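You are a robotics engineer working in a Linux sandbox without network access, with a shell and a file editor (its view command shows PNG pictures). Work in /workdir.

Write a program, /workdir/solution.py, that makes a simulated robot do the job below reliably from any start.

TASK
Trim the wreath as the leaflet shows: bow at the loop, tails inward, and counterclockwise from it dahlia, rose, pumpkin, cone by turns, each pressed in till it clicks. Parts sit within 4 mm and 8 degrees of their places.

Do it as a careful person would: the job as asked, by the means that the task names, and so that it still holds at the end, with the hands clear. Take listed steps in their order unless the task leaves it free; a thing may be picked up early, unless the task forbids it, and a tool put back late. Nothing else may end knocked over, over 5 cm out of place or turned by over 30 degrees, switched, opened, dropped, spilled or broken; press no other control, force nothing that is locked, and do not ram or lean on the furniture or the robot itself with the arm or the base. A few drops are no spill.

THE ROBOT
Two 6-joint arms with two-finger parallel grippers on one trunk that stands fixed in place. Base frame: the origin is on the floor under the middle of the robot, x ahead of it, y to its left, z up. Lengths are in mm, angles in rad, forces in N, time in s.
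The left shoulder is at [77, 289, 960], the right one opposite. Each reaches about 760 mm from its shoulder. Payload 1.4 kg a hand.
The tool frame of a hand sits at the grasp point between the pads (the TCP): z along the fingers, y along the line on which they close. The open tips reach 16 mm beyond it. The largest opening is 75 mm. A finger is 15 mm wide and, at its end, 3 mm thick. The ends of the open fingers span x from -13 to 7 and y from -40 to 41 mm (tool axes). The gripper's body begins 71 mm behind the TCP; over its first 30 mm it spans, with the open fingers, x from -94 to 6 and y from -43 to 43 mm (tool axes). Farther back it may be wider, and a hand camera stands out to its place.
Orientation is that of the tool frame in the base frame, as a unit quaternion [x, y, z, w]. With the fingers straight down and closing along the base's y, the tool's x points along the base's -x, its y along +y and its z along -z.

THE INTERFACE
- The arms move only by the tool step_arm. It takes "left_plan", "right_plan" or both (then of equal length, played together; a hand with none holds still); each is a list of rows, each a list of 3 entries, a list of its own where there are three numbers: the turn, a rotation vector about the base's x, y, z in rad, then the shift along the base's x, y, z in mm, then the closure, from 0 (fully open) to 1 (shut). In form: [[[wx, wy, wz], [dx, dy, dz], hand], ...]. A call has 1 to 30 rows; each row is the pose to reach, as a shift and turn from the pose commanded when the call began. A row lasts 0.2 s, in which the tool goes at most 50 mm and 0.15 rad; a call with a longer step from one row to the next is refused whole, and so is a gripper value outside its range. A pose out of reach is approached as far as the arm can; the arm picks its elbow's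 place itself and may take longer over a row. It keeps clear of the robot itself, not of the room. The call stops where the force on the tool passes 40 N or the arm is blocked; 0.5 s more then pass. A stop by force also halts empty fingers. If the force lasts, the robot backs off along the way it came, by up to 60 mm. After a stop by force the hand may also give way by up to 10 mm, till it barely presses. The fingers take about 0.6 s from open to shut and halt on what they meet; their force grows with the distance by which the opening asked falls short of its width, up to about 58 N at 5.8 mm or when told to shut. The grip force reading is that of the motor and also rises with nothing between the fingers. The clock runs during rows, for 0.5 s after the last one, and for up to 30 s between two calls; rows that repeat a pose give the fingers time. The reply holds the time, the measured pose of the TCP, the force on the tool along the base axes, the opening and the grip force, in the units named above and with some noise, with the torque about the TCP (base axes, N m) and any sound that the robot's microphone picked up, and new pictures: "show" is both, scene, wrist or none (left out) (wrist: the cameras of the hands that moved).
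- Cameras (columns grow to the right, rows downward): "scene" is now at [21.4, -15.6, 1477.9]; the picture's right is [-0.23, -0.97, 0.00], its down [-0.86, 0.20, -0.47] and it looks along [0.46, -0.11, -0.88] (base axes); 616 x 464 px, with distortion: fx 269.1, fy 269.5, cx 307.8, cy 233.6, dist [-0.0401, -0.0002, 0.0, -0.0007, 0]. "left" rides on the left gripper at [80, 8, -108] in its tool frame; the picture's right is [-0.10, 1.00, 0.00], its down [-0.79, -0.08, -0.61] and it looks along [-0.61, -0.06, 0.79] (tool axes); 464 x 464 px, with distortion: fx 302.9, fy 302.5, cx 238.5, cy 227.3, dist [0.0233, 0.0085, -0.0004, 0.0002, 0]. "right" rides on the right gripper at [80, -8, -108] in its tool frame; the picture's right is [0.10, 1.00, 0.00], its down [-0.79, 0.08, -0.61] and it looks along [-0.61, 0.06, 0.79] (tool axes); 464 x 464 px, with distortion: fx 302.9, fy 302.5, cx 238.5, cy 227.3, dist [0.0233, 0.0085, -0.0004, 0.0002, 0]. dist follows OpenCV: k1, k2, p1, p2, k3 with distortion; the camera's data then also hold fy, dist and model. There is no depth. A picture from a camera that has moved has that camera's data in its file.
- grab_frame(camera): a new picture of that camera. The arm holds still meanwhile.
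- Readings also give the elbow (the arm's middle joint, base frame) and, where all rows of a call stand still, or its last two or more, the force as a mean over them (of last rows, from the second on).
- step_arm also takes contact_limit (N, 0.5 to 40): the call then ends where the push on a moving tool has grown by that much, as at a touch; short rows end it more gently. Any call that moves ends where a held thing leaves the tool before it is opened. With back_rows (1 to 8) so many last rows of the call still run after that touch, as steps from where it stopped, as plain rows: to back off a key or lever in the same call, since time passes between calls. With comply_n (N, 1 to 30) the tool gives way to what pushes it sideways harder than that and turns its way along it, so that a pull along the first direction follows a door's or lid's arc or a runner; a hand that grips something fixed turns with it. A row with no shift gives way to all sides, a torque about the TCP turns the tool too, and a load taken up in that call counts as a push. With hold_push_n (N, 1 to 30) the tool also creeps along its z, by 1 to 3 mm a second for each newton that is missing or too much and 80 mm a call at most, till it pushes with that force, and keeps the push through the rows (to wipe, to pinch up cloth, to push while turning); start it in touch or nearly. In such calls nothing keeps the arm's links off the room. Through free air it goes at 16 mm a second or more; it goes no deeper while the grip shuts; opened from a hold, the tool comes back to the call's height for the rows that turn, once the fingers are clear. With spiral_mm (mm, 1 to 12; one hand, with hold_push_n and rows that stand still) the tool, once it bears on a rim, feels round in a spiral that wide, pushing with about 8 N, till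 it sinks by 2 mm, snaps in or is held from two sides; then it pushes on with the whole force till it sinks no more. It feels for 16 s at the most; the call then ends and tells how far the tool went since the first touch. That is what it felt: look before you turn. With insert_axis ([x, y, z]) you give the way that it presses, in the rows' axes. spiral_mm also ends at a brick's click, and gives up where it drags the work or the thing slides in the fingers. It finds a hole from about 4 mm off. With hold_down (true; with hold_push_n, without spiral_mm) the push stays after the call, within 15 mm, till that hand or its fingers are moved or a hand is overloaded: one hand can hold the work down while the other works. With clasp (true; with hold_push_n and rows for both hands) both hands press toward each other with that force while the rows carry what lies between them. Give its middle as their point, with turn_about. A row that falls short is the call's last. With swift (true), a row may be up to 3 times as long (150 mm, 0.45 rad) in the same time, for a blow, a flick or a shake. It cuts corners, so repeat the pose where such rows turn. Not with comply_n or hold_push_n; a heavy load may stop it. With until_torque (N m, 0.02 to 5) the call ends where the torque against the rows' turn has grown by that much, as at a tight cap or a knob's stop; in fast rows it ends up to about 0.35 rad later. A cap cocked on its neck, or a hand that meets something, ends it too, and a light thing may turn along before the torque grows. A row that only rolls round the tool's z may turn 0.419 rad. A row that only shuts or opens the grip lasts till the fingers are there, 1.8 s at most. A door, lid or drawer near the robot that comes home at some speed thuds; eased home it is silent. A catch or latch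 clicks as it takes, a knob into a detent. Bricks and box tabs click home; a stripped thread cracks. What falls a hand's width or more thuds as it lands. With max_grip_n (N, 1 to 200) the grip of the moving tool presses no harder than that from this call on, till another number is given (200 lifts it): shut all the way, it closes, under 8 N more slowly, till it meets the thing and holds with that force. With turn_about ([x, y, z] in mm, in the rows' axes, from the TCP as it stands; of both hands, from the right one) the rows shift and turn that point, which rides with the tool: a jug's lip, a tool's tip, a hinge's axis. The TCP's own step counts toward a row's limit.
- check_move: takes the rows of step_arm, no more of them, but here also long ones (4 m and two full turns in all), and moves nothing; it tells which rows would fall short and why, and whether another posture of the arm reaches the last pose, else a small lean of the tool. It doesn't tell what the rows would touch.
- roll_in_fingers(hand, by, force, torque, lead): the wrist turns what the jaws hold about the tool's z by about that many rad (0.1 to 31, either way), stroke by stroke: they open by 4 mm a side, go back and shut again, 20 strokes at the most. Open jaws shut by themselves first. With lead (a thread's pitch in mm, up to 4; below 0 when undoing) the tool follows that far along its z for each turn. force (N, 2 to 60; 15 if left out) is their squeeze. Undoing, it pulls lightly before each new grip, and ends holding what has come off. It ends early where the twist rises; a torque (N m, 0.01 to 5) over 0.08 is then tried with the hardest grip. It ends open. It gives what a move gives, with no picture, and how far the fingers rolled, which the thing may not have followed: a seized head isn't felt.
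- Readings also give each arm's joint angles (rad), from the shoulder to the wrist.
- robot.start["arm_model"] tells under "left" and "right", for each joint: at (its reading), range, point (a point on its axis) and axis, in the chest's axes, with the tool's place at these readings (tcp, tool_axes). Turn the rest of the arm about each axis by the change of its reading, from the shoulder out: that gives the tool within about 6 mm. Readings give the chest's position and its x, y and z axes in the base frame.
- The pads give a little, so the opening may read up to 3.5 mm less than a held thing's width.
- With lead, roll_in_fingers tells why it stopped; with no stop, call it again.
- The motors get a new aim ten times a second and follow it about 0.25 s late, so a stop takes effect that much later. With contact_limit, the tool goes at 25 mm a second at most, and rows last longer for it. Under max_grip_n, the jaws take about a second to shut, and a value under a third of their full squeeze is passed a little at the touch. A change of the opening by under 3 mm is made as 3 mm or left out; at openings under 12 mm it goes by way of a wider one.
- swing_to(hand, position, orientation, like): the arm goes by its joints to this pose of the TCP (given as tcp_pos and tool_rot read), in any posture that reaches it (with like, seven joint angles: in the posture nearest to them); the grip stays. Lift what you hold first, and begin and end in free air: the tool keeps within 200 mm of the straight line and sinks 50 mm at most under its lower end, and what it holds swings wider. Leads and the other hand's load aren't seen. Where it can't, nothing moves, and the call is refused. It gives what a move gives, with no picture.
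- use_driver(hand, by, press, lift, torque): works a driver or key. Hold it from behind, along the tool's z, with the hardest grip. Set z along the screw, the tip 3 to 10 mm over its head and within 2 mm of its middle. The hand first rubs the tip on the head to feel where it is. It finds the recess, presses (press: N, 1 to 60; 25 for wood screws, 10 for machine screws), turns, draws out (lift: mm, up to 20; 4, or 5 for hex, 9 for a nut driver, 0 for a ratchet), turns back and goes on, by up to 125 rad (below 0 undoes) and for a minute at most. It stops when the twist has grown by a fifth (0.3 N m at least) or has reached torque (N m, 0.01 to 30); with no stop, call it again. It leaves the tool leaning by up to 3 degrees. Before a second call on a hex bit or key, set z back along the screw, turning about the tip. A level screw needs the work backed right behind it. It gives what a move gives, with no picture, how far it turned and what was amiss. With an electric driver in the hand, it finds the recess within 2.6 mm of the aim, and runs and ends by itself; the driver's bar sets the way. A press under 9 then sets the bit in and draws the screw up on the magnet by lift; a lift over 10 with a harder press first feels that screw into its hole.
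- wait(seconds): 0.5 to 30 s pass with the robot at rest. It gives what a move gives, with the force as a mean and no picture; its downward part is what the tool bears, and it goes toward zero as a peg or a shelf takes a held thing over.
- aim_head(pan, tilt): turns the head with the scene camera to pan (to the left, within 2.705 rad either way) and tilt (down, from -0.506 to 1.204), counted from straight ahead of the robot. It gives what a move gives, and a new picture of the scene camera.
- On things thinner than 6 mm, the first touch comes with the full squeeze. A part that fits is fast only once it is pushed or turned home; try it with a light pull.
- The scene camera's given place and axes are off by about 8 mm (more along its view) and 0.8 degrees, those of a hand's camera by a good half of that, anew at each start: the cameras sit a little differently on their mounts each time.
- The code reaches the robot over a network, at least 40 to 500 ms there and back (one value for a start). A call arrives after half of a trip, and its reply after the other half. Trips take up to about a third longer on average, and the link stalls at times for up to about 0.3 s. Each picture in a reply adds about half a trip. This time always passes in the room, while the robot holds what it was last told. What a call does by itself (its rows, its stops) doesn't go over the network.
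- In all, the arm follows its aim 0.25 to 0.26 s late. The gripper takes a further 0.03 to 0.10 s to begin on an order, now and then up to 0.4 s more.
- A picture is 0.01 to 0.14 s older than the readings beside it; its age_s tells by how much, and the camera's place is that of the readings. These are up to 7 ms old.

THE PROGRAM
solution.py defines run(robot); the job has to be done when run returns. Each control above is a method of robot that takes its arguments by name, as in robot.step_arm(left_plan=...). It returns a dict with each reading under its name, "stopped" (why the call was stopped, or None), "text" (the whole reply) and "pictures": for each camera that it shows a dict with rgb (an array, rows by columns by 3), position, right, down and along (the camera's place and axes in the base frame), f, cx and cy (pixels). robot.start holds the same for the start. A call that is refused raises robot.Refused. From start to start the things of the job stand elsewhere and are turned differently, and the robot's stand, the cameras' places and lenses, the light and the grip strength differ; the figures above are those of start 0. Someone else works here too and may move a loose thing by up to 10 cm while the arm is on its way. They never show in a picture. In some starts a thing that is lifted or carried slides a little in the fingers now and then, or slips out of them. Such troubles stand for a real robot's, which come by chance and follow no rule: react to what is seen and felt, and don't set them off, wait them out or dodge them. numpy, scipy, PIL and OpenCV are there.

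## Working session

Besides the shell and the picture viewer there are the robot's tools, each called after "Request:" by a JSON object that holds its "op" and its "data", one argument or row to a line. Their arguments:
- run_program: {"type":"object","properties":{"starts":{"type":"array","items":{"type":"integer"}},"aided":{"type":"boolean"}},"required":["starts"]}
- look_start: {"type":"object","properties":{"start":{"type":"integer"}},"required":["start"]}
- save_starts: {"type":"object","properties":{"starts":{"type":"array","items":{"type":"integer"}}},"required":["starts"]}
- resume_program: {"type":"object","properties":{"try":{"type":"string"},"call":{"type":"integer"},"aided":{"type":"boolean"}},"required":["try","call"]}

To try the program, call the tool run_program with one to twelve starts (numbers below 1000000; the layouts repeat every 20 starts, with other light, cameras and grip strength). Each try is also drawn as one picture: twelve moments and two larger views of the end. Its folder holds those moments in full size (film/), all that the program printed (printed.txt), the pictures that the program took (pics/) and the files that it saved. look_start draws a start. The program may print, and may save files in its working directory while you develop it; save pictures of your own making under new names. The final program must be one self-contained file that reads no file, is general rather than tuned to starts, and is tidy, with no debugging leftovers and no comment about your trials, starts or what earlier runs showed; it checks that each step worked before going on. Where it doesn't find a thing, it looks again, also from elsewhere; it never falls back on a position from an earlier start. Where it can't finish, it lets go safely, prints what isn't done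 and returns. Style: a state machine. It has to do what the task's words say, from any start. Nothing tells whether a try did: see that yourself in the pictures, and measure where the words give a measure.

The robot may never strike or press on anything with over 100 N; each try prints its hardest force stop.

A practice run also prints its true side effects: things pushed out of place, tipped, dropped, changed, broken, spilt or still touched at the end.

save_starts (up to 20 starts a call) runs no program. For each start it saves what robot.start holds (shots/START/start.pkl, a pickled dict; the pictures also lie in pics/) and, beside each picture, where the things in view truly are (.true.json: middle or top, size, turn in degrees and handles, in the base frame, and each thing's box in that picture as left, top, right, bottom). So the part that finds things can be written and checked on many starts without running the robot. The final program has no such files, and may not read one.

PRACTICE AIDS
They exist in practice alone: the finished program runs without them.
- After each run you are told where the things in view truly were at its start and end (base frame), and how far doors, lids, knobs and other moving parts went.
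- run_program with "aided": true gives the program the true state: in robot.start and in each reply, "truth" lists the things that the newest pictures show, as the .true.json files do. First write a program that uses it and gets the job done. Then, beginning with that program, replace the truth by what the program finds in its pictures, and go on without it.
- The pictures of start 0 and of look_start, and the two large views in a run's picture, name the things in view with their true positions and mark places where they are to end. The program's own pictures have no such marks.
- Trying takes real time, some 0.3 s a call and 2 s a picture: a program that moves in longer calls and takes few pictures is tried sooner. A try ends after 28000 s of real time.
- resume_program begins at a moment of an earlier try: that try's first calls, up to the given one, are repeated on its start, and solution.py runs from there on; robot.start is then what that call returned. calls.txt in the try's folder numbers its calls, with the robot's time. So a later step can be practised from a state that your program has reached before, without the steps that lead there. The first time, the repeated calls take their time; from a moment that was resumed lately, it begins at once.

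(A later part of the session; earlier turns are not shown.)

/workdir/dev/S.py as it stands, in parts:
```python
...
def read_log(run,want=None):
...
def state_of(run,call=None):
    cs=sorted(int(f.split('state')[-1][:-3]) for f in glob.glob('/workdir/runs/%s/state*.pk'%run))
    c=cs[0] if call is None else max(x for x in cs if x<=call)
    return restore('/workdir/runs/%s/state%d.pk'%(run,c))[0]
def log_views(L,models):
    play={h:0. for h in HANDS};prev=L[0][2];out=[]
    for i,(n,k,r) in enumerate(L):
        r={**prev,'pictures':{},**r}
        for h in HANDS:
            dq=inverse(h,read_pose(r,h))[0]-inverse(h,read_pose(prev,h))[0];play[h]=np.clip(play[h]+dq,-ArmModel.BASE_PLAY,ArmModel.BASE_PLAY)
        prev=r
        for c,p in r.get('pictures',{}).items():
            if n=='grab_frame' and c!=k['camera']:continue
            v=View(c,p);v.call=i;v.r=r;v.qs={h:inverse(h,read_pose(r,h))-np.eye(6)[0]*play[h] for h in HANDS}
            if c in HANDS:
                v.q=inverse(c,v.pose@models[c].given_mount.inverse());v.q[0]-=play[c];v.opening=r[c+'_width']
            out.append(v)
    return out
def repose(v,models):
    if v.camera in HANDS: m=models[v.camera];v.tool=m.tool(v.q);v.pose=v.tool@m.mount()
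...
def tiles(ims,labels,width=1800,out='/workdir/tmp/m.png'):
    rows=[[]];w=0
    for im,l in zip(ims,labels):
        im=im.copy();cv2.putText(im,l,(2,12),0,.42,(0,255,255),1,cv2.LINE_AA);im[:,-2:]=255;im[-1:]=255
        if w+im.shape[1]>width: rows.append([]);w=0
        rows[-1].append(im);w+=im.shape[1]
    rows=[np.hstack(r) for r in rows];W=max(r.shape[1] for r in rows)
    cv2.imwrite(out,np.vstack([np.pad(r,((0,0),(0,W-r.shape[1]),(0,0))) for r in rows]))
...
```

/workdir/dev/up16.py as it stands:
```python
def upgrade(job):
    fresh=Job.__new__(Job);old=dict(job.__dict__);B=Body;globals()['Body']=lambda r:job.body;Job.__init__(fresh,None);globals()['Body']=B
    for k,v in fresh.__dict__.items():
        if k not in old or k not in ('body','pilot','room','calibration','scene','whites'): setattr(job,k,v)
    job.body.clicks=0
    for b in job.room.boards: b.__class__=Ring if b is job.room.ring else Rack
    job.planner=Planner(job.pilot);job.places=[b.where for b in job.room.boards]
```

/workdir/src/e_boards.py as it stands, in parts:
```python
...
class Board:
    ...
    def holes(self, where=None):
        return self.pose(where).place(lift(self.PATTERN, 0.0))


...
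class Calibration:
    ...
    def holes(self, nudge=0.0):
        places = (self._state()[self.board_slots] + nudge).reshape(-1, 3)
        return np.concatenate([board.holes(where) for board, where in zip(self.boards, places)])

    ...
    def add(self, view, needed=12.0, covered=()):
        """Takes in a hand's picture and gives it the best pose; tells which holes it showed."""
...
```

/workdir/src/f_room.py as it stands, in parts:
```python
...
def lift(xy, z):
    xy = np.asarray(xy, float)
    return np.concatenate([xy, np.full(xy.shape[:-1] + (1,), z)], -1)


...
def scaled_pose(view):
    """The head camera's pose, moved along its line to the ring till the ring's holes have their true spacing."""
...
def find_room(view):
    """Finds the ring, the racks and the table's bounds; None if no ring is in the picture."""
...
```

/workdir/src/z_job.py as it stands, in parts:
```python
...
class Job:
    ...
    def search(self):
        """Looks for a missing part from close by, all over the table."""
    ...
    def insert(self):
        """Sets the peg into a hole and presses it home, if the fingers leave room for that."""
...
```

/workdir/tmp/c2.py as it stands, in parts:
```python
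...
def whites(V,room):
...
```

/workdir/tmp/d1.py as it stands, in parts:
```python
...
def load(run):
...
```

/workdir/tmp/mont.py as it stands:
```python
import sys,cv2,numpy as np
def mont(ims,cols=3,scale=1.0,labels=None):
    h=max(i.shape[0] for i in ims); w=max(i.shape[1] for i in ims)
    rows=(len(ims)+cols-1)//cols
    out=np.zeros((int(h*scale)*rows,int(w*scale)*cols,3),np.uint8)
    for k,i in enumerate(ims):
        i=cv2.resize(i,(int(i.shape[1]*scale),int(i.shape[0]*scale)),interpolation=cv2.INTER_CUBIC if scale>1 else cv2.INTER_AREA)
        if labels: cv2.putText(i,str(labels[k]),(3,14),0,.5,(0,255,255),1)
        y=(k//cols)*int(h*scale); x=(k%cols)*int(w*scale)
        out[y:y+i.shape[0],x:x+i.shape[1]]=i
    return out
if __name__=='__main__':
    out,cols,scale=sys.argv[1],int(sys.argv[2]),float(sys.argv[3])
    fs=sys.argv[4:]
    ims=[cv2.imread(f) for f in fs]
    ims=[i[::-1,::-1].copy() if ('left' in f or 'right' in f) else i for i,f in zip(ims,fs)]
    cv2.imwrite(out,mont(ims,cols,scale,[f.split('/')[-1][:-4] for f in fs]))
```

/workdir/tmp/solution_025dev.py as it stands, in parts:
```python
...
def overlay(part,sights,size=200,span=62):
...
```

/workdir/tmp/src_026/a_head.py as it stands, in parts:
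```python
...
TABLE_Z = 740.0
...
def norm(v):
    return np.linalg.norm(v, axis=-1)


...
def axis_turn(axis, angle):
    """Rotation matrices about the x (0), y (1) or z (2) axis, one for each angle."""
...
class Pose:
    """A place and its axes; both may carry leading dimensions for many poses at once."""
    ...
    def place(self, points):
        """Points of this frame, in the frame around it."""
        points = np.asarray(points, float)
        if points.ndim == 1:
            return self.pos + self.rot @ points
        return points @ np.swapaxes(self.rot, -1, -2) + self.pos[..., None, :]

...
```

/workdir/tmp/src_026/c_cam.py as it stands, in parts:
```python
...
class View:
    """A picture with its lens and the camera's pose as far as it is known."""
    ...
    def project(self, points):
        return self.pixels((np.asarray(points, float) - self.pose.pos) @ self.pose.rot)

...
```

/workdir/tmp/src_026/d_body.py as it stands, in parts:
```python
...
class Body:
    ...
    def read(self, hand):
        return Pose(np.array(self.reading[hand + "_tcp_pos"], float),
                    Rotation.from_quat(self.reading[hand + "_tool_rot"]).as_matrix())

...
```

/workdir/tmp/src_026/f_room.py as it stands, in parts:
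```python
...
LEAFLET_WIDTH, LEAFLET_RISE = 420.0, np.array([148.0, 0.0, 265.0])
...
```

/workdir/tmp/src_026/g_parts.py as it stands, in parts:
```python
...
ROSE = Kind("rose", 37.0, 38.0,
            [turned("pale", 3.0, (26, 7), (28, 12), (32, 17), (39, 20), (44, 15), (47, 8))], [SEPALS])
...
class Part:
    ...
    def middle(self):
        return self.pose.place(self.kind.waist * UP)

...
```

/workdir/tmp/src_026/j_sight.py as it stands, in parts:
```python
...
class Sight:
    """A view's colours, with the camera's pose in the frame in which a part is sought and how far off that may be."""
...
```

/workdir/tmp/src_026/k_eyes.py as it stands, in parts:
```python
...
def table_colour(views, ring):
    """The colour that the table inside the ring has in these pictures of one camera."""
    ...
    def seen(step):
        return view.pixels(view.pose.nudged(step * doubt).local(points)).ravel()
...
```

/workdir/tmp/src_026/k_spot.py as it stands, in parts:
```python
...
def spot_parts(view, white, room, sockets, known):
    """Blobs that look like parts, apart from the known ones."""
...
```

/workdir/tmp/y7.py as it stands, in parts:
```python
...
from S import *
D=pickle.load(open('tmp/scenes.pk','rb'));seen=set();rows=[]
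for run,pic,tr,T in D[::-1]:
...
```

```bash
cd /workdir && cat src/l_plans.py
```

```text
# ---------------------------------------------------------------- choosing grips, seats and passes

ROUNDABOUT = rad(np.arange(0, 360, 10))
PASS_COST = 1.0
PASS_Z = 905.0
CAMERA = np.array([80.0, 0.0, -108.0])
FINGER_END = np.array([5.0, 0.0, 16.0])


@dataclass
class Grips:
    """Ways to grip a kind of part: the tool's poses in the part's frame and the widths that the fingers read.

    Grips of a family differ only by a turn about the stem of a round part. Only the firm ones can press it in.
    """
    tools: Pose
    widths: np.ndarray
    families: np.ndarray
    firm: np.ndarray
    costs: np.ndarray

    def held(self, kind, index):
        return Part(kind, self.tools[index].inverse())


@functools.cache
def grips_of(kind):
    if kind.round:
        holds = [(kind.waist * UP, ROUNDABOUT, kind.width, max(5.0, 38.0 - kind.waist), True, 0.0),
                 (13.5 * UP, ROUNDABOUT, 15.0, 11.0, False, 0.3)]
    else:
        holds = [(kind.waist * UP, rad([90, 270]), kind.width, 9.0, True, 0.0),
                 (13.5 * UP, ROUNDABOUT[::3], 15.0, 11.0, False, 0.3),
                 ([-41.0, 0.0, 23.7], rad([0, 180]), 53.0, 9.0, True, 0.3),
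                 ([0.0, 35.0, 32.0], rad([90, 270]), 37.0, 8.0, False, 0.3),
                 ([0.0, -35.0, 32.0], rad([90, 270]), 37.0, 8.0, False, 0.3)]
    columns = []
    for number, (point, yaws, width, depth, firm, cost) in enumerate(holds):
        yaw, lean = grid_of(yaws, np.arange(-180, 180, 5))
        rot = leaning(yaw, rad(lean))
        tools = Pose(point - depth * rot[..., 2], rot)
        centres, radii = hand_spheres(width + 8)
        clear = (kind.distance(tools.place(centres)) - radii).min(1) > 0
        sightline = 3 * UP + unit(tools.place(CAMERA) - 3 * UP)[:, None] * np.arange(18.0, 70.0, 3.0)[:, None]
        blind = kind.round and firm and kind.distance(sightline).min(1) < kind.head[0].rough
        family = 1000 * number + lean + (0 if kind.round else 10000 * yaw)
        columns.append([np.broadcast_to(column, clear.shape + np.shape(column)[1:])[clear]
                        for column in (tools.pos, rot, width, family, firm, cost + 0.4 * blind)])
    pos, rot, widths, families, firm, costs = map(np.concatenate, zip(*columns))
    return Grips(Pose(pos, rot), widths, np.unique(families, return_inverse=True)[1], firm, costs)


def way_up(tools, loaded=False):
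    """The way in which a hand rises: a little back if it leans far, and along its fingers' faces if it is empty."""
    closing, along = tools.rot[..., 1], tools.rot[..., 2]
    direction = UP - 0.35 * soft(angle_between(along, -UP) - rad(46), rad(15))[..., None] * along
    return unit(direction if loaded else direction - (direction * closing).sum(-1, keepdims=True) * closing)


def lifted(tools, opening, load=None):
    """These poses, raised till the hand is in the free air."""
    centres, radii = hand_spheres(opening, load)
    rise = np.maximum(CLUTTER_Z + 14 - (tools.place(centres)[..., 2] - radii).min(-1), 0)
    direction = way_up(tools, load is not None)
    return tools.shifted(direction * (rise / direction[..., 2])[..., None])


def backed(tools, distance):
    return tools.shifted(-distance * tools.rot[..., 2])


def tightness(gap):
    return np.exp(-np.maximum(gap, -30) / 3.0)


@dataclass
class Grasp:
    """A planned pose of a hand, how far it opens there and how it then holds the part."""
    hand: str
    tool: Pose
    opening: float
    width: float
    held: Part
    cost: float


class Planner:
    """Rates poses of the hands among the things on the table; a lower cost is better."""

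    def __init__(self, pilot):
        self.pilot, self.body, self.room = pilot, pilot.body, pilot.room
        self.filled = set()
        self.loose = []

    def placed(self):
        return [seated(self.room.ring, hole) for hole in sorted(self.filled)]

    def free_holes(self, kind):
        return [hole for hole, due in enumerate(HOLE_KINDS) if due is kind and hole not in self.filled]

    def is_placed(self, part):
        """Whether a part that was found is really one of those that are in."""
        return any(norm((part.middle - other.middle)[:2]) < 22 for other in self.placed())

    def hole_of(self, part):
        """The hole in which a loose part stands as it should, or None."""
        for hole in self.free_holes(part.kind):
            seat = seated(self.room.ring, hole)
            askew = angle_between(part.axis, UP) if part.kind.round else part.pose.gap(seat.pose)[1]
            if norm(part.middle - seat.middle) < 9 and askew < rad(10 if part.kind.round else 6):
                return hole
        return None

    def sockets(self):
        free = np.delete(self.room.ring.holes(), sorted(self.filled), 0)
        return np.vstack([free] + [rack.holes() for rack in self.room.racks])

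    def pose_costs(self, hand, tools, openings, rise=100.0):
        """For a hand that comes down to these poses and rises from them."""
        costs, openings = np.full(len(tools.pos), np.inf), np.broadcast_to(openings, len(tools.pos))
        good = np.flatnonzero((tools.rot[:, 2, 2] < -0.4) & (np.abs(tools.rot[:, 2, 1]) < 0.55))
        good = good[joint_room(self.body.models[hand].joints(tools[good])) > 0]
        for some in np.array_split(good, 1 + len(good) // (8 * BATCH)):
            kept, values = self._reached_costs(hand, tools[some], openings[some], rise)
            costs[some[kept]] = values
        return costs

    def _reached_costs(self, hand, tools, openings, rise):
        """The indices of the poses that are clear of all fixed things, and their costs."""
        model, good, costs = self.body.models[hand], np.arange(len(openings)), np.zeros(len(openings))
        for height in (rise, rise / 3, 0.0):
            poses = tools[good].shifted(height * way_up(tools[good]))
            q = model.joints(poses)
            centres, radii = arm_spheres(hand, q, poses, openings[good])
            fixed = room_distance(self.room, centres)
            if not height:
                fixed = np.minimum(fixed, table_distance(self.room, centres))
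            fixed = np.minimum((fixed - radii).min(1), 0.6 * (own_gap(hand, q, openings[good]) - 3))
            costs[good] = np.maximum(costs[good], tightness(fixed) + stretch(q))
            good, centres = (values[(fixed > -1) & (joint_room(q) > 0)] for values in (good, centres))
        swept = centres[:, None] + way_up(tools[good])[:, None, None] * np.array([0.0, 12.0, 26.0])[:, None, None]
        placed, loose = ((parts_distance(parts, swept) - radii).min((1, 2)) for parts in (self.placed(), self.loose))
        return good, costs[good] + tightness(placed) + tightness(0.6 * loose + 2)

    def seat_costs(self, hand, hole, tools, widths):
        """For setting a part into a hole; a lean of about 30 degrees shows the peg and presses well."""
        holes = self.room.ring.holes()[:, :2]
        nearness = norm(holes - arm_base(OTHER[hand])[:2]) - norm(holes - arm_base(hand)[:2])
        better_left = min(0.002 * (nearness[self.free_holes(HOLE_KINDS[hole])].max() - nearness[hole]), 0.5)
        lean = np.arctan2(-tools.rot[:, 2, 0], -tools.rot[:, 2, 2])
        cramped = np.minimum(tightness(self.finger_room(tools, widths) - 1), 0.5)
        awkward = (lean - rad(28)) ** 2 + 1.5 * soft(-lean - rad(12), rad(20))
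        return self.pose_costs(hand, tools.shifted(5 * UP), widths + 8, 92.0) + better_left + awkward + cramped

    @staticmethod
    def finger_room(tools, widths):
        """How far the fingertips stay above the ring."""
        x, y, z = np.moveaxis(tools.rot[..., 2, :], -1, 0)
        return tools.pos[..., 2] - 6 * np.abs(x) - (widths / 2 + 2.5) * np.abs(y) + 16 * z - BOARD_Z

    def grip_costs(self, hand, kind):
        """For each grip, the cost of setting a part that this hand holds so into the best of its holes."""
        grips = grips_of(kind)
        best = np.full(grips.families.max() + 1, np.inf)
        for hole in self.free_holes(kind):
            tools = seated(self.room.ring, hole).pose @ grips.tools[grips.firm]
            costs = self.seat_costs(hand, hole, tools, grips.widths[grips.firm])
            np.minimum.at(best, grips.families[grips.firm], costs)
        return best[grips.families] + grips.costs

    def best_seat(self, hand, held):
        """The cost, the hole and the part's axes there for what a hand holds."""
        options = []
        for hole in self.free_holes(held.kind):
            seat = seated(self.room.ring, hole).pose
            yaws = rad(np.arange(0, 360, 4) if held.kind.round else np.linspace(-3, 3, 5))
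            rots = seat.rot @ axis_turn(2, yaws)
            tools = Pose(seat.pos, rots) @ held.pose.inverse()
            askew = 0 if held.kind.round else 200 * yaws ** 2
            costs = self.seat_costs(hand, hole, tools, self.body.width(hand)) + askew
            options.append((costs.min(), hole, rots[costs.argmin()]))
        return min(options, key=lambda option: option[0])

    def best_press(self, crown, opening):
        """The hand and its pose for pressing with the fingertips on the top of a part."""
        swing, lean = grid_of(rad(np.arange(-180, 180, 15)), rad(np.arange(0, 61, 5)))
        tools = Pose(crown - apply(leaning(swing, lean), FINGER_END), leaning(swing, lean))
        costs = {hand: self.pose_costs(hand, tools, opening, 60.0) + (lean / rad(45)) ** 2 for hand in HANDS}
        hand = min(HANDS, key=lambda hand: costs[hand].min())
        return hand, tools[costs[hand].argmin()]

    def best_grasp(self, hand, part, shunned=()):
        """How a hand best takes a part from the table; a lying one may be met askew."""
        kind, grips = part.kind, grips_of(part.kind)
        upright = kind.round and angle_between(part.axis, UP) < rad(20)
        if kind.round and not upright:
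            part = Part(kind, Pose(part.pose.pos, frame(part.axis, np.cross(UP, part.axis))))
        passed = PASS_COST + min(self.grip_costs(OTHER[hand], kind).min(), PASS_COST + 0.5)
        onward = np.minimum(self.grip_costs(hand, kind), passed + grips.costs)
        if upright:
            skews, rolls, shorts = [0], [0], [0.0, 3.5, 7.0]
        elif kind.round:
            skews, rolls, shorts = range(-90, 91, 15), [0], [0.0, 3.5, 8.0]
        else:
            skews, rolls, shorts = range(-15, 16, 15), range(-45, 46, 15), [0.0]
        downward = (part.pose @ grips.tools).rot[:, 2, 2] < -0.1
        index, skew, roll, margin, short = grid_of(np.flatnonzero(downward & (grips.firm | (not upright))),
                                                   rad(skews), rad(rolls), [11.0, 20.0], shorts)
        least = onward[index] + (skew ** 2 + roll ** 2) / rad(35) ** 2 + short / 12 + (short / 8) ** 4
        least[~grips.firm[index] & (short > 5)] = np.inf
        best = Grasp(hand, part.pose, FULL_OPENING, kind.width, part, np.inf)
        for some in np.array_split(np.argsort(least), 1 + len(least) // (30 * BATCH)):
            if least[some[0]] >= best.cost:
                break
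            tools, widths = part.pose @ grips.tools[index[some]], grips.widths[index[some]]
            rot = axis_turn(2, skew[some]) @ tools.rot @ axis_turn(0, roll[some])
            tools = backed(Pose(backed(tools, -6.0).pos, rot), (6.0 + short - 14 * np.abs(np.sin(roll)))[some, None])
            openings = np.minimum(widths + margin[some], FULL_OPENING)
            costs = least[some] + self.pose_costs(hand, tools, openings)
            good = np.flatnonzero(costs < best.cost)
            centres, radii = hand_spheres(openings[good])
            costs[good] += tightness((part.distance(tools[good].place(centres)) - radii).min(1))
            for tool in shunned:
                costs[good] += np.exp(-(tools.gap(tool)[1] / 0.3) ** 2)[good] * (tools.gap(tool)[0] < 20)[good]
            i = costs.argmin()
            if costs[i] < best.cost:
                best = Grasp(hand, tools[i], openings[i], widths[i], part.on(tools[i].inverse()), costs[i])
        return best

    def best_pass(self, giver, held):
        """The best pass of a part to the other hand, for that hand to set it in or to pass it back; or None."""
        taker, grips, width = OTHER[giver], grips_of(held.kind), self.body.width(giver)
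        options = list(itertools.islice(self.passes(giver, held, width, self.grip_costs(taker, held.kind)), 1))
        back, facing = self.grip_costs(giver, held.kind), grips.tools.rot[:, :, 2]
        alike = facing @ (-UP if held.kind.round else facing[back.argmin()])
        for option in itertools.islice(self.passes(giver, held, width, grips.costs + np.maximum(alike + 0.3, 0)), 6):
            if any(other[1].cost < PASS_COST + back.min() + 0.9 for other in options):
                break
            grasp = option[1]
            second = next(self.passes(taker, grasp.held, grasp.width, back), None)
            grasp.cost += PASS_COST + (second[1].cost if second else 3.0)
            options.append(option)
        return min(options, key=lambda option: option[1].cost, default=None)

    def passes(self, giver, held, width, costs):
        """Passes above the ring into different grips of these costs, the best first: the giver's pose and the grasp."""
        taker, grips = OTHER[giver], grips_of(held.kind)
        index = np.flatnonzero(costs < 4)[::2 if held.kind.round else 1]
        tools, gaps = held.pose @ grips.tools, np.full(len(costs), np.inf)
        for mine, my_back, theirs, their_back in ((0, 0, 14, 0), (12, 0, 0, 0), (0, 0, 14, 12), (12, 12, 0, 0),
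                                                  (0, 0, 14, 30), (12, 30, 0, 0)):
            centres, radii = hand_spheres(grips.widths[index] + theirs)
            centres = (backed(tools[index], their_back).place(centres) + my_back * UP).astype(np.float32)
            giving = map(np.float32, hand_spheres(width + mine))
            gaps[index] = np.minimum(gaps[index], sphere_gaps(centres, radii, *giving))
            index = index[gaps[index] > 3.5]
        costs = costs + tightness(gaps - 3)
        middle = lift(self.room.ring.where[:2], PASS_Z)
        swing, lean, roll, nearer = grid_of(rad(np.arange(-50, 51, 25)), rad(np.arange(10, 111, 20)),
                                            rad(np.arange(-120, 121, 24)), [0.0, 60.0])
        givers = Pose(middle - np.outer(nearer, [1.0, 0.0, -0.4]), leaning(outward(giver, middle) + swing, lean, roll))
        givers = givers[joint_room(self.body.models[giver].joints(backed(givers, 55))) > 0.05]
        q = self.body.models[giver].joints(givers)
        good = (joint_room(q) > 0.05) & (self.pilot.air(giver, q, mind_other=False) > 5)
        which, index = grid_of(np.flatnonzero(good), index[np.argsort(costs[index])[:120]])
        takers = givers[which] @ tools[index]
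        taken, before = (self.body.models[taker].joints(backed(takers, distance)) for distance in (0, 55))
        costs = costs[index] + stretch(q[which]) + np.maximum(stretch(taken), stretch(before))
        costs[np.minimum(joint_room(taken), joint_room(before)) < 0] = np.inf
        for attempt in range(600 if len(costs) else 0):
            i = costs.argmin()
            if np.isfinite(costs[i]) and all(self._arms_clear(giver, q[which[i]], each[i]) for each in (taken, before)):
                width, then_held = grips.widths[index[i]], grips.held(held.kind, index[i])
                yield givers[which[i]], Grasp(taker, takers[i], width + 14, width, then_held, costs[i])
                costs[tools.gap(tools[index[i]])[1][index] < 0.4] = np.inf
            costs[i] = np.inf

    def _arms_clear(self, giver, q, taken):
        """Whether the taker is in the free air and each arm's links are clear of the other arm."""
        taker = OTHER[giver]
        return (self.pilot.air(taker, taken, mind_other=False) > 5
                and sphere_gaps(*link_spheres(giver, q), *self.pilot.spheres(taker, taken)) > 8
                and sphere_gaps(*link_spheres(taker, taken), *self.pilot.spheres(giver, q)) > 8)
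```

```bash
cd /workdir && for s in 23 32 26; do echo == $s; grep -B14 "SETBACK the fingers missed" runs/026_start$s/dev.txt | grep -v "^--" | sed -n '/last look/,/SETBACK/p' | cut -c1-170 | head -48; done
```

```text
== 23
  last look 699.34
   #100 r  3 [ -0.3   0.4 -29.2] -> [ 251.6 -388.8  823.1] F [0.8 0.3 1.1] w 66.1 0.0 t 181.5 ['heard: thud']
   #101 wait {'seconds': 0.5}
   #102 r  6 [ -0.2   0.3 -45.7] -> [ 250.9 -387.   778.2] F [-0.8 -1.   0.5] w 66.1 0.0 t 184.6 
   #103 wait {'seconds': 0.5}
   #104 r  1 [ 0.9 -0.8 -0.8] -> [ 251.3 -388.1  777.3] F [-0.1 -0.4  0.4] w 66.1 0.0 t 186.8 
   #105 r  2 [0. 0. 0.] -> [ 251.8 -387.5  777. ] F [-0.1  0.2  0.2] w 0.0 44.7 t 188.3 
   #106 r  2 [0. 0. 0.] -> [ 251.8 -387.6  777.1] F [ 0.5  1.1 -0.3] w 65.8 0.1 t 189.9 
SETBACK the fingers missed the dahlia 
  last look 1099.46
   #839 l  3 [ -8.9   7.2 -30.9] -> [236.7 257.5 830.4] F [ 0.1 -0.4  0.5] w 35.0 0.1 t 1483.2 
   #840 wait {'seconds': 0.5}
   #841 wait {'seconds': 0.5}
   #842 l  4 [-13.1  11.7 -43. ] -> [223.6 269.4 787.5] F [-0.7 -0.4 -0.2] w 35.0 0.1 t 1487.1 
   #843 wait {'seconds': 0.5}
   #844 l  2 [0. 0. 0.] -> [222.6 269.4 787. ] F [-0.4 -0.5  0.5] w 0.0 44.1 t 1489.6 ['heard: thud']
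   #845 l  2 [0. 0. 0.] -> [222.5 269.9 787. ] F [ 0.2 -0.3 -0.7] w 35.0 0.0 t 1491.0 ['heard: thud']
SETBACK the fingers missed the pumpkin 
  last look 1714.60
   #868 r  3 [ -2.2  12.2 -36.7] -> [ 357.6 -174.   822.2] F [-0.2 -0.9  0.1] w 34.7 0.0 t 1532.2 
   #869 wait {'seconds': 0.5}
   #870 r  1 [-1.9  2.  -2.7] -> [ 356.  -172.4  819.9] F [-0.9  0.7 -0.4] w 34.7 0.0 t 1534.3 
   #871 r  5 [ -2.4  14.8 -42.9] -> [ 354.  -156.2  776.3] F [0.5 0.2 1.8] w 34.7 0.0 t 1536.0 
   #872 wait {'seconds': 0.5}
   #873 r  1 [-0.4 -1.5  0.7] -> [ 353.  -157.4  775.5] F [-0.5 -1.2  0.7] w 34.7 0.1 t 1538.2 
   #874 r  1 [ 1.  -1.2  1.5] -> [ 352.6 -159.4  775.6] F [ 2.   0.  -0.2] w 34.7 0.0 t 1539.1 
   #875 r  2 [0. 0. 0.] -> [ 351.8 -158.8  775.7] F [ 0.1  0.4 -0.4] w 4.5 57.7 t 1540.8 
   #876 r  2 [0. 0. 0.] -> [ 352.5 -158.6  775.9] F [ 1.6 -0.7  0.7] w 35.3 0.1 t 1542.1 
SETBACK the fingers missed the pumpkin 
== 32
  last look 952.57
   #426 l  3 [  1.9   3.8 -26.8] -> [670.6 412.6 837. ] F [-1.  -0.6  0.1] w 57.9 0.0 t 701.0 
   #427 wait {'seconds': 0.5}
   #428 l  1 [-1.5  1.8 -1.6] -> [669.1 415.8 833.8] F [ 0.4 -1.1  0.1] w 57.9 0.1 t 703.1 
   #429 l  4 [  4.2   0.3 -42.9] -> [671.1 416.4 790.1] F [-0.7 -0.3 -0.1] w 57.9 0.0 t 704.6 
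   #430 wait {'seconds': 0.5}
   #431 l  1 [ 2.2 -0.3  0.6] -> [674.6 416.7 793.9] F [-1.   0.5  0.4] w 57.9 0.1 t 706.6 
   #432 l  1 [-1.2 -1.  -3. ] -> [675.2 414.7 790.8] F [-3.2 -0.6  1.1] w 57.9 0.0 t 707.5 
   #433 l  2 [0. 0. 0.] -> [674.3 415.7 790.3] F [-0.7 -0.8  0.7] w 0.0 38.1 t 708.9 
   #434 l  2 [0. 0. 0.] -> [673.9 416.  790.1] F [-0.6  0.3  0.3] w 58.1 0.0 t 710.4 
SETBACK the fingers missed the rose 
  last look 1179.46
   #904 r  4 [  4.1  -5.8 -49.6] -> [ 485.5 -400.4  807.9] F [ 1.1 -0.4  0.5] w 34.7 0.1 t 1494.5 
   #905 wait {'seconds': 0.5}
   #906 wait {'seconds': 0.5}
   #907 r  4 [  6.2  -5.6 -45. ] -> [ 489.9 -406.3  762.7] F [0.  0.7 0.4] w 34.7 0.1 t 1498.2 
   #908 wait {'seconds': 0.5}
   #909 r  2 [0. 0. 0.] -> [ 490.  -405.6  763. ] F [-1.2  0.4  0.9] w 0.0 42.8 t 1500.6 
   #910 r  2 [0. 0. 0.] -> [ 490.4 -406.4  762.2] F [-0.6  0.   0.3] w 35.0 0.0 t 1502.0 
SETBACK the fingers missed the pumpkin 
== 26
  last look 403.95
   #529 l  2 [  3.1   0.6 -25.5] -> [680.5 208.1 838.2] F [-1.1 -0.3  0.2] w 58.0 0.1 t 1048.4 
   #530 wait {'seconds': 0.5}
   #531 l  4 [  4.1  -0.8 -45.6] -> [685.  208.7 790.2] F [-0.5  0.6  0.3] w 58.0 0.0 t 1051.4 
   #532 wait {'seconds': 0.5}
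   #533 wait {'seconds': 0.5}
   #534 l  1 [-0.4 -1.   1.9] -> [684.6 207.1 788.3] F [1.1 0.5 0.3] w 58.0 0.0 t 1055.2 
   #535 l  1 [-0.  -0.2  4. ] -> [684.  207.7 790. ] F [ 3.   0.4 -1.3] w 58.0 0.0 t 1056.3 
   #536 l  1 [ 0.7 -0.1  2.3] -> [684.2 206.3 792.5] F [-0.6  0.  -0.4] w 58.0 0.1 t 1057.4 
   #537 l  2 [0. 0. 0.] -> [684.4 205.8 792.1] F [ 1.5 -0.1  0.4] w 0.0 41.6 t 1059.1 
   #538 l  2 [0. 0. 0.] -> [683.4 206.5 791.5] F [ 1.  -0.2 -0.3] w 58.4 0.0 t 1060.7 
SETBACK the fingers missed the rose 
  last look 511.76
   #718 l  4 [ -1.2  -0.2 -49. ] -> [646.6 287.8 818.7] F [ 0.3 -0.4  0.9] w 58.0 0.1 t 1393.4 
   #719 wait {'seconds': 0.5}
   #720 l  1 [-2.2 -0.1 -1.2] -> [640.8 287.  808.7] F [ 0.8 -0.4 -0.3] w 58.0 0.1 t 1395.9 
   #721 l  3 [  3.7   0.7 -36.4] -> [647.6 288.8 780.6] F [-0.1 -0.3 -0.8] w 58.0 0.0 t 1397.4 
   #722 wait {'seconds': 0.5}
   #723 l  1 [-3.1  0.9 -8.5] -> [643.8 287.5 770.8] F [1.7 0.2 0.5] w 58.0 0.0 t 1399.9 
   #724 l  1 [0.7 1.2 1.5] -> [643.3 289.  770.7] F [ 0.5  0.3 -0.8] w 58.0 0.0 t 1400.9 
   #725 l  2 [0. 0. 0.] -> [644.4 289.2 772.1] F [1.1 0.3 1.2] w 0.0 42.2 t 1402.8 
   #726 l  2 [0. 0. 0.] -> [643.2 289.4 770.1] F [-0.9 -1.4  0.4] w 58.0 0.1 t 1404.5 
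SETBACK the fingers missed the rose 
  last look 677.40
   #750 l  4 [  6.2   1.7 -56.3] -> [662.2 260.5 816. ] F [ 1.7 -0.4 -0.9] w 49.0 0.2 t 1452.7 
   #751 wait {'seconds': 0.5}
   #752 l  5 [  7.3  -5.5 -45.1] -> [674.1 253.7 775. ] F [-2.1  1.2  1.1] w 49.0 0.1 t 1456.0 
   #753 wait {'seconds': 0.5}
   #754 l  2 [-4.8 -0.9 -4.5] -> [672.5 252.3 772.8] F [ 1.3 -0.3  1.3] w 49.0 0.1 t 1458.6 
   #755 l  1 [-3.2  0.5 -2.1] -> [670.3 252.2 772. ] F [ 2.6 -2.2  2.2] w 48.8 0.1 t 1459.7 
   #756 l  2 [0. 0. 0.] -> [662.7 254.6 765.1] F [-0.7  0.2  0. ] w 0.0 41.4 t 1461.3 
   #757 l  2 [0. 0. 0.] -> [667.1 253.  768.9] F [-0.3  0.1  1.3] w 49.1 0.1 t 1463.0 
SETBACK the fingers missed the rose 
```

```bash
cd /workdir && cat > tmp/m1.py <<'E'
import sys; sys.path.insert(0,'dev')
from S import *
ims=[];labs=[]
for arg in sys.argv[1:]:
    run,c=arg.split(':');c=int(c)
    L=read_log(run,want=range(c-14,c+16));job=state_of(run,c);part=job.part
    print(arg,part.kind.name,part.middle.round(1))
    for i in range(c-14,min(c+22,len(L))):
        T=[t for t in L[i][2].get('truth') or [] if part.kind.name in t['name'] and norm(np.array(t['centre'][:2])-part.middle[:2])<130]
        if L[i][0]=='grab_frame': print('   ',i,L[i][1]['camera'],[(t['centre'],t['tilt'],t['yaw']) for t in T])
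    V=[v for v in log_views(L[:c+16],job.body.models) if c-14<=v.call]
    before=[v for v in V if v.call<c and v.camera!='scene'][-1];after=[v for v in V if v.call>c and v.camera=='scene'][:1]
    repose(before,job.body.models);ims.append(overlay(part,[Sight(before,job.whites[before.camera])],size=260,span=90));labs.append(arg)
    for v in [job.scene]+after:
        v.pose=job.scene.pose;ims.append(overlay(part,[Sight(v,job.whites['scene'])],size=260,span=130));labs.append('scene')
tiles(ims,labs,width=1570)
E
python3 tmp/m1.py 026_start23:105 026_start23:844 026_start23:875 026_start32:433 026_start32:909 026_start26:537 026_start26:725 026_start26:756
```

```text
026_start23:105 dahlia [ 262.8 -387.   770. ]
    94 right [([343.0, -342.0, 754.0], 58, 83.0), ([253.0, -389.0, 762.0], 0, 53.0)]
    99 right [([343.0, -342.0, 754.0], 58, 83.0), ([253.0, -389.0, 762.0], 0, 53.0)]
    112 scene [([343.0, -342.0, 754.0], 58, 83.0), ([260.0, -469.0, 753.0], 60, -81.0)]
    116 left [([343.0, -342.0, 754.0], 58, 83.0), ([260.0, -469.0, 753.0], 60, -81.0)]
    121 left [([343.0, -342.0, 754.0], 58, 83.0), ([260.0, -469.0, 753.0], 60, -81.0)]
026_start23:844 pumpkin [220.4 262.4 759.7]
    832 left [([211.0, 262.0, 762.0], 136, 103.0)]
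    838 left [([211.0, 262.0, 762.0], 136, 103.0)]
    852 scene [([148.0, 357.0, 22.0], 110, 179.0)]
    856 right [([148.0, 357.0, 22.0], 110, 179.0)]
    861 right [([148.0, 357.0, 22.0], 110, 179.0)]
026_start23:875 pumpkin [ 348.5 -155.4  760.1]
    861 right [([316.0, -92.0, 774.0], 0, -149.0), ([341.0, -156.0, 762.0], 112, 129.0)]
    867 right [([316.0, -92.0, 774.0], 0, -149.0), ([341.0, -156.0, 762.0], 112, 129.0)]
    882 scene [([316.0, -92.0, 774.0], 0, -149.0), ([314.0, -156.0, 762.0], 136, 118.0)]
    887 right [([316.0, -92.0, 774.0], 0, -149.0), ([314.0, -156.0, 762.0], 136, 118.0)]
    892 right [([316.0, -92.0, 774.0], 0, -149.0), ([314.0, -156.0, 762.0], 136, 118.0)]
026_start32:433 rose [679.5 422.1 776.8]
    419 left [([672.0, 417.0, 764.0], 0, 47.0)]
    425 left [([672.0, 417.0, 764.0], 0, 47.0)]
    440 scene [([589.0, 399.0, 751.0], 68, 143.0)]
    444 left [([589.0, 399.0, 751.0], 68, 143.0)]
    450 left [([589.0, 399.0, 751.0], 68, 143.0)]
026_start32:909 pumpkin [ 482.  -418.3  759.1]
    897 right [([482.0, -421.0, 758.0], 60, -36.0)]
    903 right [([482.0, -421.0, 758.0], 60, -36.0)]
    916 scene [([475.0, -428.0, 759.0], 56, -46.0)]
    920 right [([475.0, -428.0, 759.0], 56, -46.0)]
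    924 right [([475.0, -428.0, 759.0], 56, -46.0)]
    930 right [([475.0, -428.0, 759.0], 56, -46.0)]
026_start26:537 rose [688.4 212.8 777.7]
    528 left [([684.0, 212.0, 764.0], 0, 32.0)]
    544 scene [([664.0, 292.0, 753.0], 71, -103.0)]
    548 left [([664.0, 292.0, 753.0], 71, -103.0)]
    553 left [([664.0, 292.0, 753.0], 71, -103.0)]
026_start26:725 rose [645.3 291.2 760.5]
    712 left [([664.0, 292.0, 753.0], 71, -103.0)]
    717 left [([664.0, 292.0, 753.0], 71, -103.0)]
    732 scene [([674.0, 278.0, 753.0], 71, -10.0)]
    737 left [([674.0, 278.0, 753.0], 71, -10.0)]
    743 left [([674.0, 278.0, 753.0], 71, -10.0)]
026_start26:756 rose [675.2 264.7 755.8]
    743 left [([674.0, 278.0, 753.0], 71, -10.0)]
    749 left [([674.0, 278.0, 753.0], 71, -10.0)]
    763 scene [([677.0, 296.0, 753.0], 71, 88.0)]
    767 right [([677.0, 296.0, 753.0], 71, 88.0)]
    771 right [([677.0, 296.0, 753.0], 71, 88.0)]
    775 right [([677.0, 296.0, 753.0], 71, 88.0)]
```

View /workdir/tmp/m.png

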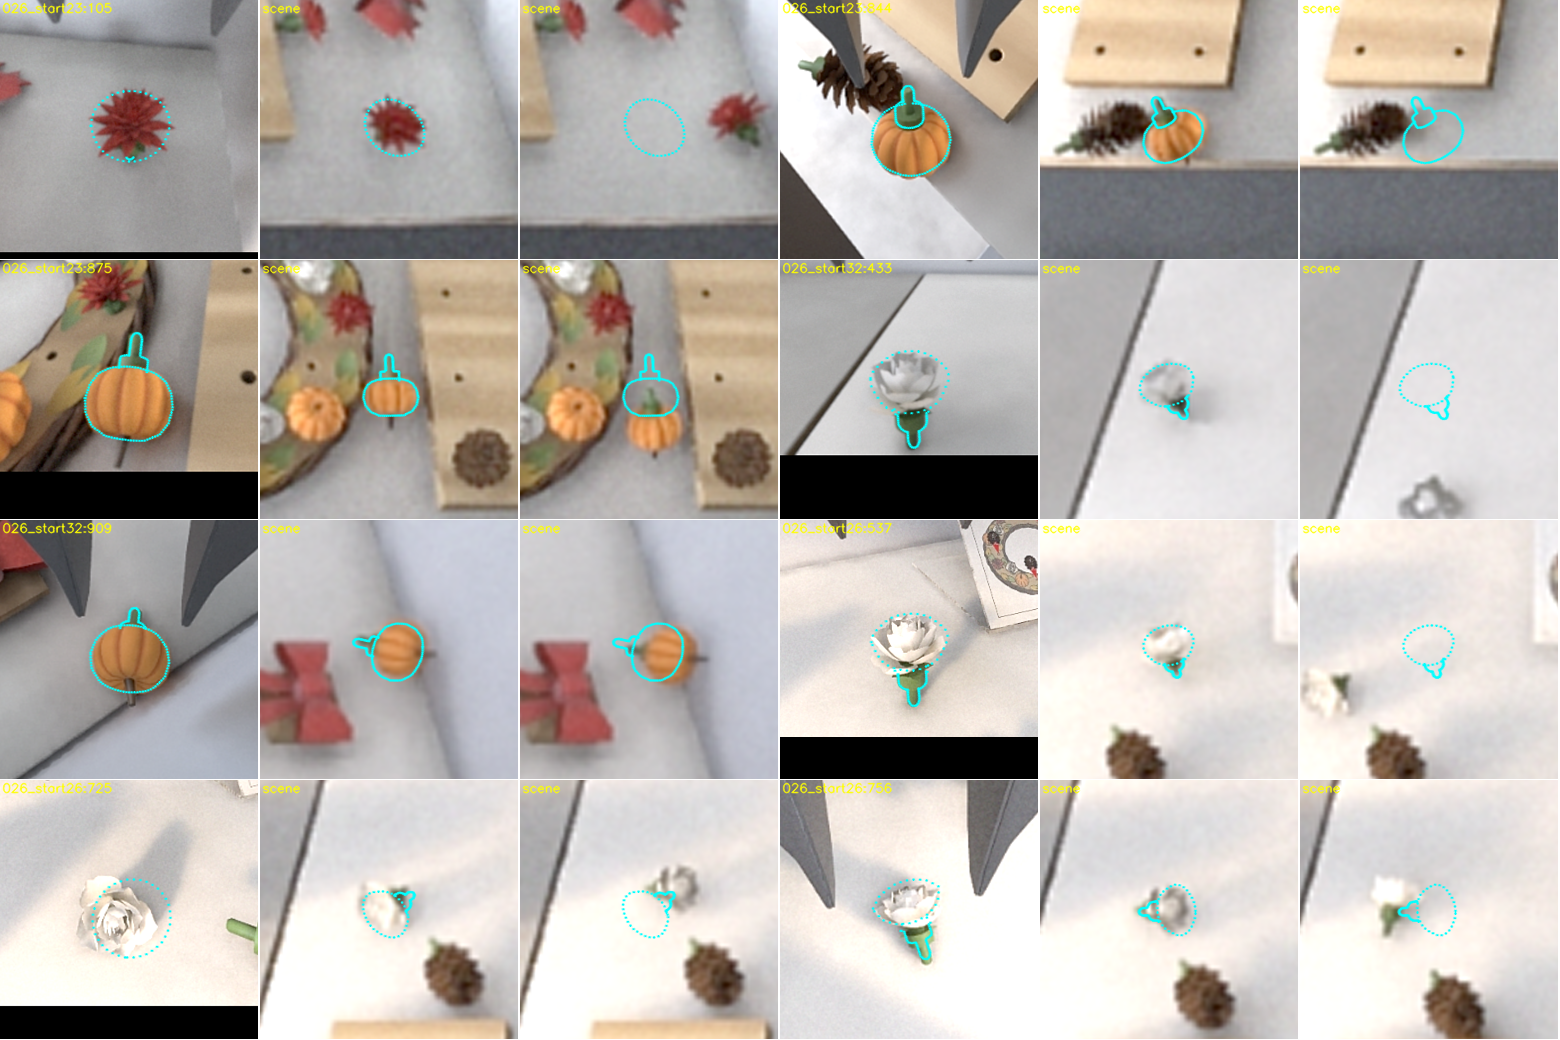

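```bash
cd /workdir && cat > tmp/g1.py <<'E'
import re,glob,sys,collections
import numpy as np
rows=[]
for p in sorted(sum([glob.glob('runs/%s*/dev.txt'%a) for a in sys.argv[1:]],[])):
    if '026_start29' in p or '026_start53' in p: continue
    L=open(p).read().split('\n');ex=None
    for i,l in enumerate(L):
        if l.startswith('EXAMINE'): ex=l
        if l.startswith('GRASP') and 'inf' not in l:
            n=lambda s:np.array(re.findall(r'-?\d+\.?\d*',s),float)
            op=float(re.search(r'open (\S+)',l)[1]);kind=ex.split()[1];tilt=float(re.search(r'tilt (\S+)',ex)[1]);ax=n(l.split('axis in hand')[1]);cost=float(l.split()[3])
            out='?';w=None
            for m in L[i+1:i+60]:
                if m.startswith('SETBACK'): out=m[8:40];break
                if m.startswith('INSPECT'): out='ok';w=float(m.split()[3]);break
            stem=op in(26,35)
            rows.append((kind,'stem' if stem else 'head','up' if tilt<20 else 'lying',out,w,p.split('/')[1],tilt,ax,cost,i))
C=collections.Counter((r[0],r[1],r[2],r[3].replace(r[0],'')) for r in rows)
for k in sorted(C): print(k,C[k])
for r in rows:
    if r[1]=='stem' and r[0]!='bow': print(r[5],r[0],'%.0f'%r[6],r[7],r[8],r[3][:18],r[4])
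E
python3 tmp/g1.py 024 025 026
```

```text
('bow', 'head', 'lying', 'ok') 18
('bow', 'head', 'up', 'ok') 21
('cone', 'head', 'lying', 'cannot reshape array of size 0 i') 1
('cone', 'head', 'lying', 'ok') 73
('cone', 'head', 'lying', 'the  is no longer there ') 6
('cone', 'head', 'lying', 'the  is stuck ') 3
('cone', 'head', 'lying', "the left hand didn't get through") 1
('cone', 'head', 'lying', "the right hand didn't get throug") 1
('cone', 'head', 'lying', 'the way to the  is blocked ') 3
('cone', 'head', 'up', 'ok') 43
('cone', 'head', 'up', 'the  is stuck ') 1
('cone', 'head', 'up', 'the way to the  is blocked ') 1
('cone', 'stem', 'lying', 'ok') 12
('cone', 'stem', 'lying', 'the  is no longer there ') 1
('cone', 'stem', 'lying', 'the fingers missed the  ') 2
('cone', 'stem', 'lying', 'the way to the  is blocked ') 1
('dahlia', 'head', 'lying', 'ok') 14
('dahlia', 'head', 'up', 'ok') 112
('dahlia', 'head', 'up', 'the  is no longer there ') 1
('dahlia', 'head', 'up', 'the fingers missed the  ') 2
('dahlia', 'head', 'up', 'the way to the  is blocked') 1
('pumpkin', 'head', 'lying', 'ok') 90
('pumpkin', 'head', 'lying', 'the  is stuck ') 1
('pumpkin', 'head', 'lying', 'the way to the  is blocke') 3
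('pumpkin', 'head', 'up', 'ok') 33
('pumpkin', 'head', 'up', 'the  is stuck ') 1
('pumpkin', 'stem', 'lying', 'ok') 8
('pumpkin', 'stem', 'lying', 'the fingers missed the  ') 4
('rose', 'head', 'lying', 'ok') 5
('rose', 'head', 'lying', 'the  is no longer there ') 1
('rose', 'head', 'lying', 'the fingers missed the  ') 2
('rose', 'head', 'up', 'ok') 123
('rose', 'head', 'up', 'the  has slipped out of the ') 1
('rose', 'head', 'up', 'the  is no longer there ') 1
('rose', 'head', 'up', 'the fingers missed the  ') 2
('rose', 'head', 'up', 'the way to the  is blocked ') 1
024_start17 pumpkin 140 [ 0.  0. 10.] 1.7 ok 14.6
024_start2 cone 91 [10.  0. -0.] 1.65 ok 14.7
024_start2 cone 88 [-9.4 -0.   3.4] 2.41 ok 14.7
024_start5 cone 82 [10.   0.  -0.9] 2.26 the fingers missed None
024_start9 pumpkin 124 [-2.6  0.   9.7] 1.77 the fingers missed None
024_start9 cone 89 [-8.2 -0.   5.7] 2.12 ok 14.6
025_start18 pumpkin 127 [ 9.8 -0.   1.7] 2.25 ok 14.4
025_start25 cone 83 [10.  -0.  -0.9] 2.36 the way to the con None
025_start30 pumpkin 139 [ 0. -0. 10.] 1.66 ok 14.4
025_start30 cone 84 [ 9.1 -0.  -4.2] 2.23 the fingers missed None
025_start30 cone 85 [ 9.4  0.  -3.4] 3.9 ok 14.4
025_start33 cone 90 [10.  0. -0.] 1.53 ok 14.4
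025_start34 pumpkin 133 [5.  0.  8.7] 1.83 ok 14.4
025_start9 cone 89 [-8.7  0.   5. ] 2.05 ok 14.6
026_start20 cone 95 [ 9.8  0.  -1.7] 1.49 ok 14.5
026_start21 cone 100 [-6.4 -0.   7.7] 1.99 the cone is no lon None
026_start21 cone 100 [9.4 0.  3.4] 2.16 ok 14.5
026_start23 pumpkin 135 [ 4.2 -0.   9.1] 2.1 the fingers missed None
026_start23 pumpkin 111 [10. -0. -0.] 1.82 the fingers missed None
026_start23 pumpkin 136 [9.8 0.  1.7] 1.86 ok 14.6
026_start26 cone 90 [ 9.7  0.  -2.6] 1.53 ok 14.5
026_start32 pumpkin 61 [10.  -0.  -0.9] 2.87 the fingers missed None
026_start32 cone 95 [ 9.7  0.  -2.6] 1.54 ok 14.6
026_start37 cone 83 [ 9.8  0.  -1.7] 1.84 ok 14.5
026_start38 pumpkin 126 [10.  -0.   0.9] 2.22 ok 14.8
026_start50 pumpkin 139 [ 0. -0. 10.] 1.66 ok 14.6
026_start50 cone 83 [ 9.1  0.  -4.2] 2.32 ok 14.3
026_start54 pumpkin 132 [ 4.2 -0.   9.1] 1.93 ok 14.3
```

```bash
cd /workdir && cat > tmp/y9.py <<'E'
import sys; sys.path.insert(0,'dev')
from S import *
D=pickle.load(open('tmp/scenes.pk','rb'));seen=set();ims=[];labs=[]
for run,pic,tr,T in D[::-1]:
    st=int(run.split('start')[1])%20
    if st in seen or run<'021': continue
    seen.add(st)
    v=View('scene',pic);v.pose=scaled_pose(v);R=find_room(v);white=table_colour([v],R.ring)
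    im=cv2.resize(np.uint8(np.clip(v.rgb/white*170,0,255))[...,::-1],None,fx=1,fy=1)
    P=Pose(lift(R.leaflet[:2],TABLE_Z),axis_turn(2,R.leaflet[2]));a=np.array([0,LEAFLET_WIDTH/2,0])
    cv2.polylines(im,[v.project(P.place([a,-a,-a+LEAFLET_RISE,a+LEAFLET_RISE])).astype(np.int32)],True,(255,0,0),1)
    for s in spot_parts(v,white,R,np.vstack([b.holes() for b in R.boards]),[]):
        if s.part.kind is ROSE and s.score>.3:
            p=v.project(s.part.middle).astype(int);cv2.circle(im,tuple(p),8,(0,200,0),1);cv2.putText(im,'%d'%(s.score*100),(p[0]+7,p[1]),0,.33,(0,0,255))
    ims.append(im[20:290,120:500]);labs.append(run)
tiles(ims,labs,width=1900)
E
python3 tmp/y9.py
```

```text
(no output)
```

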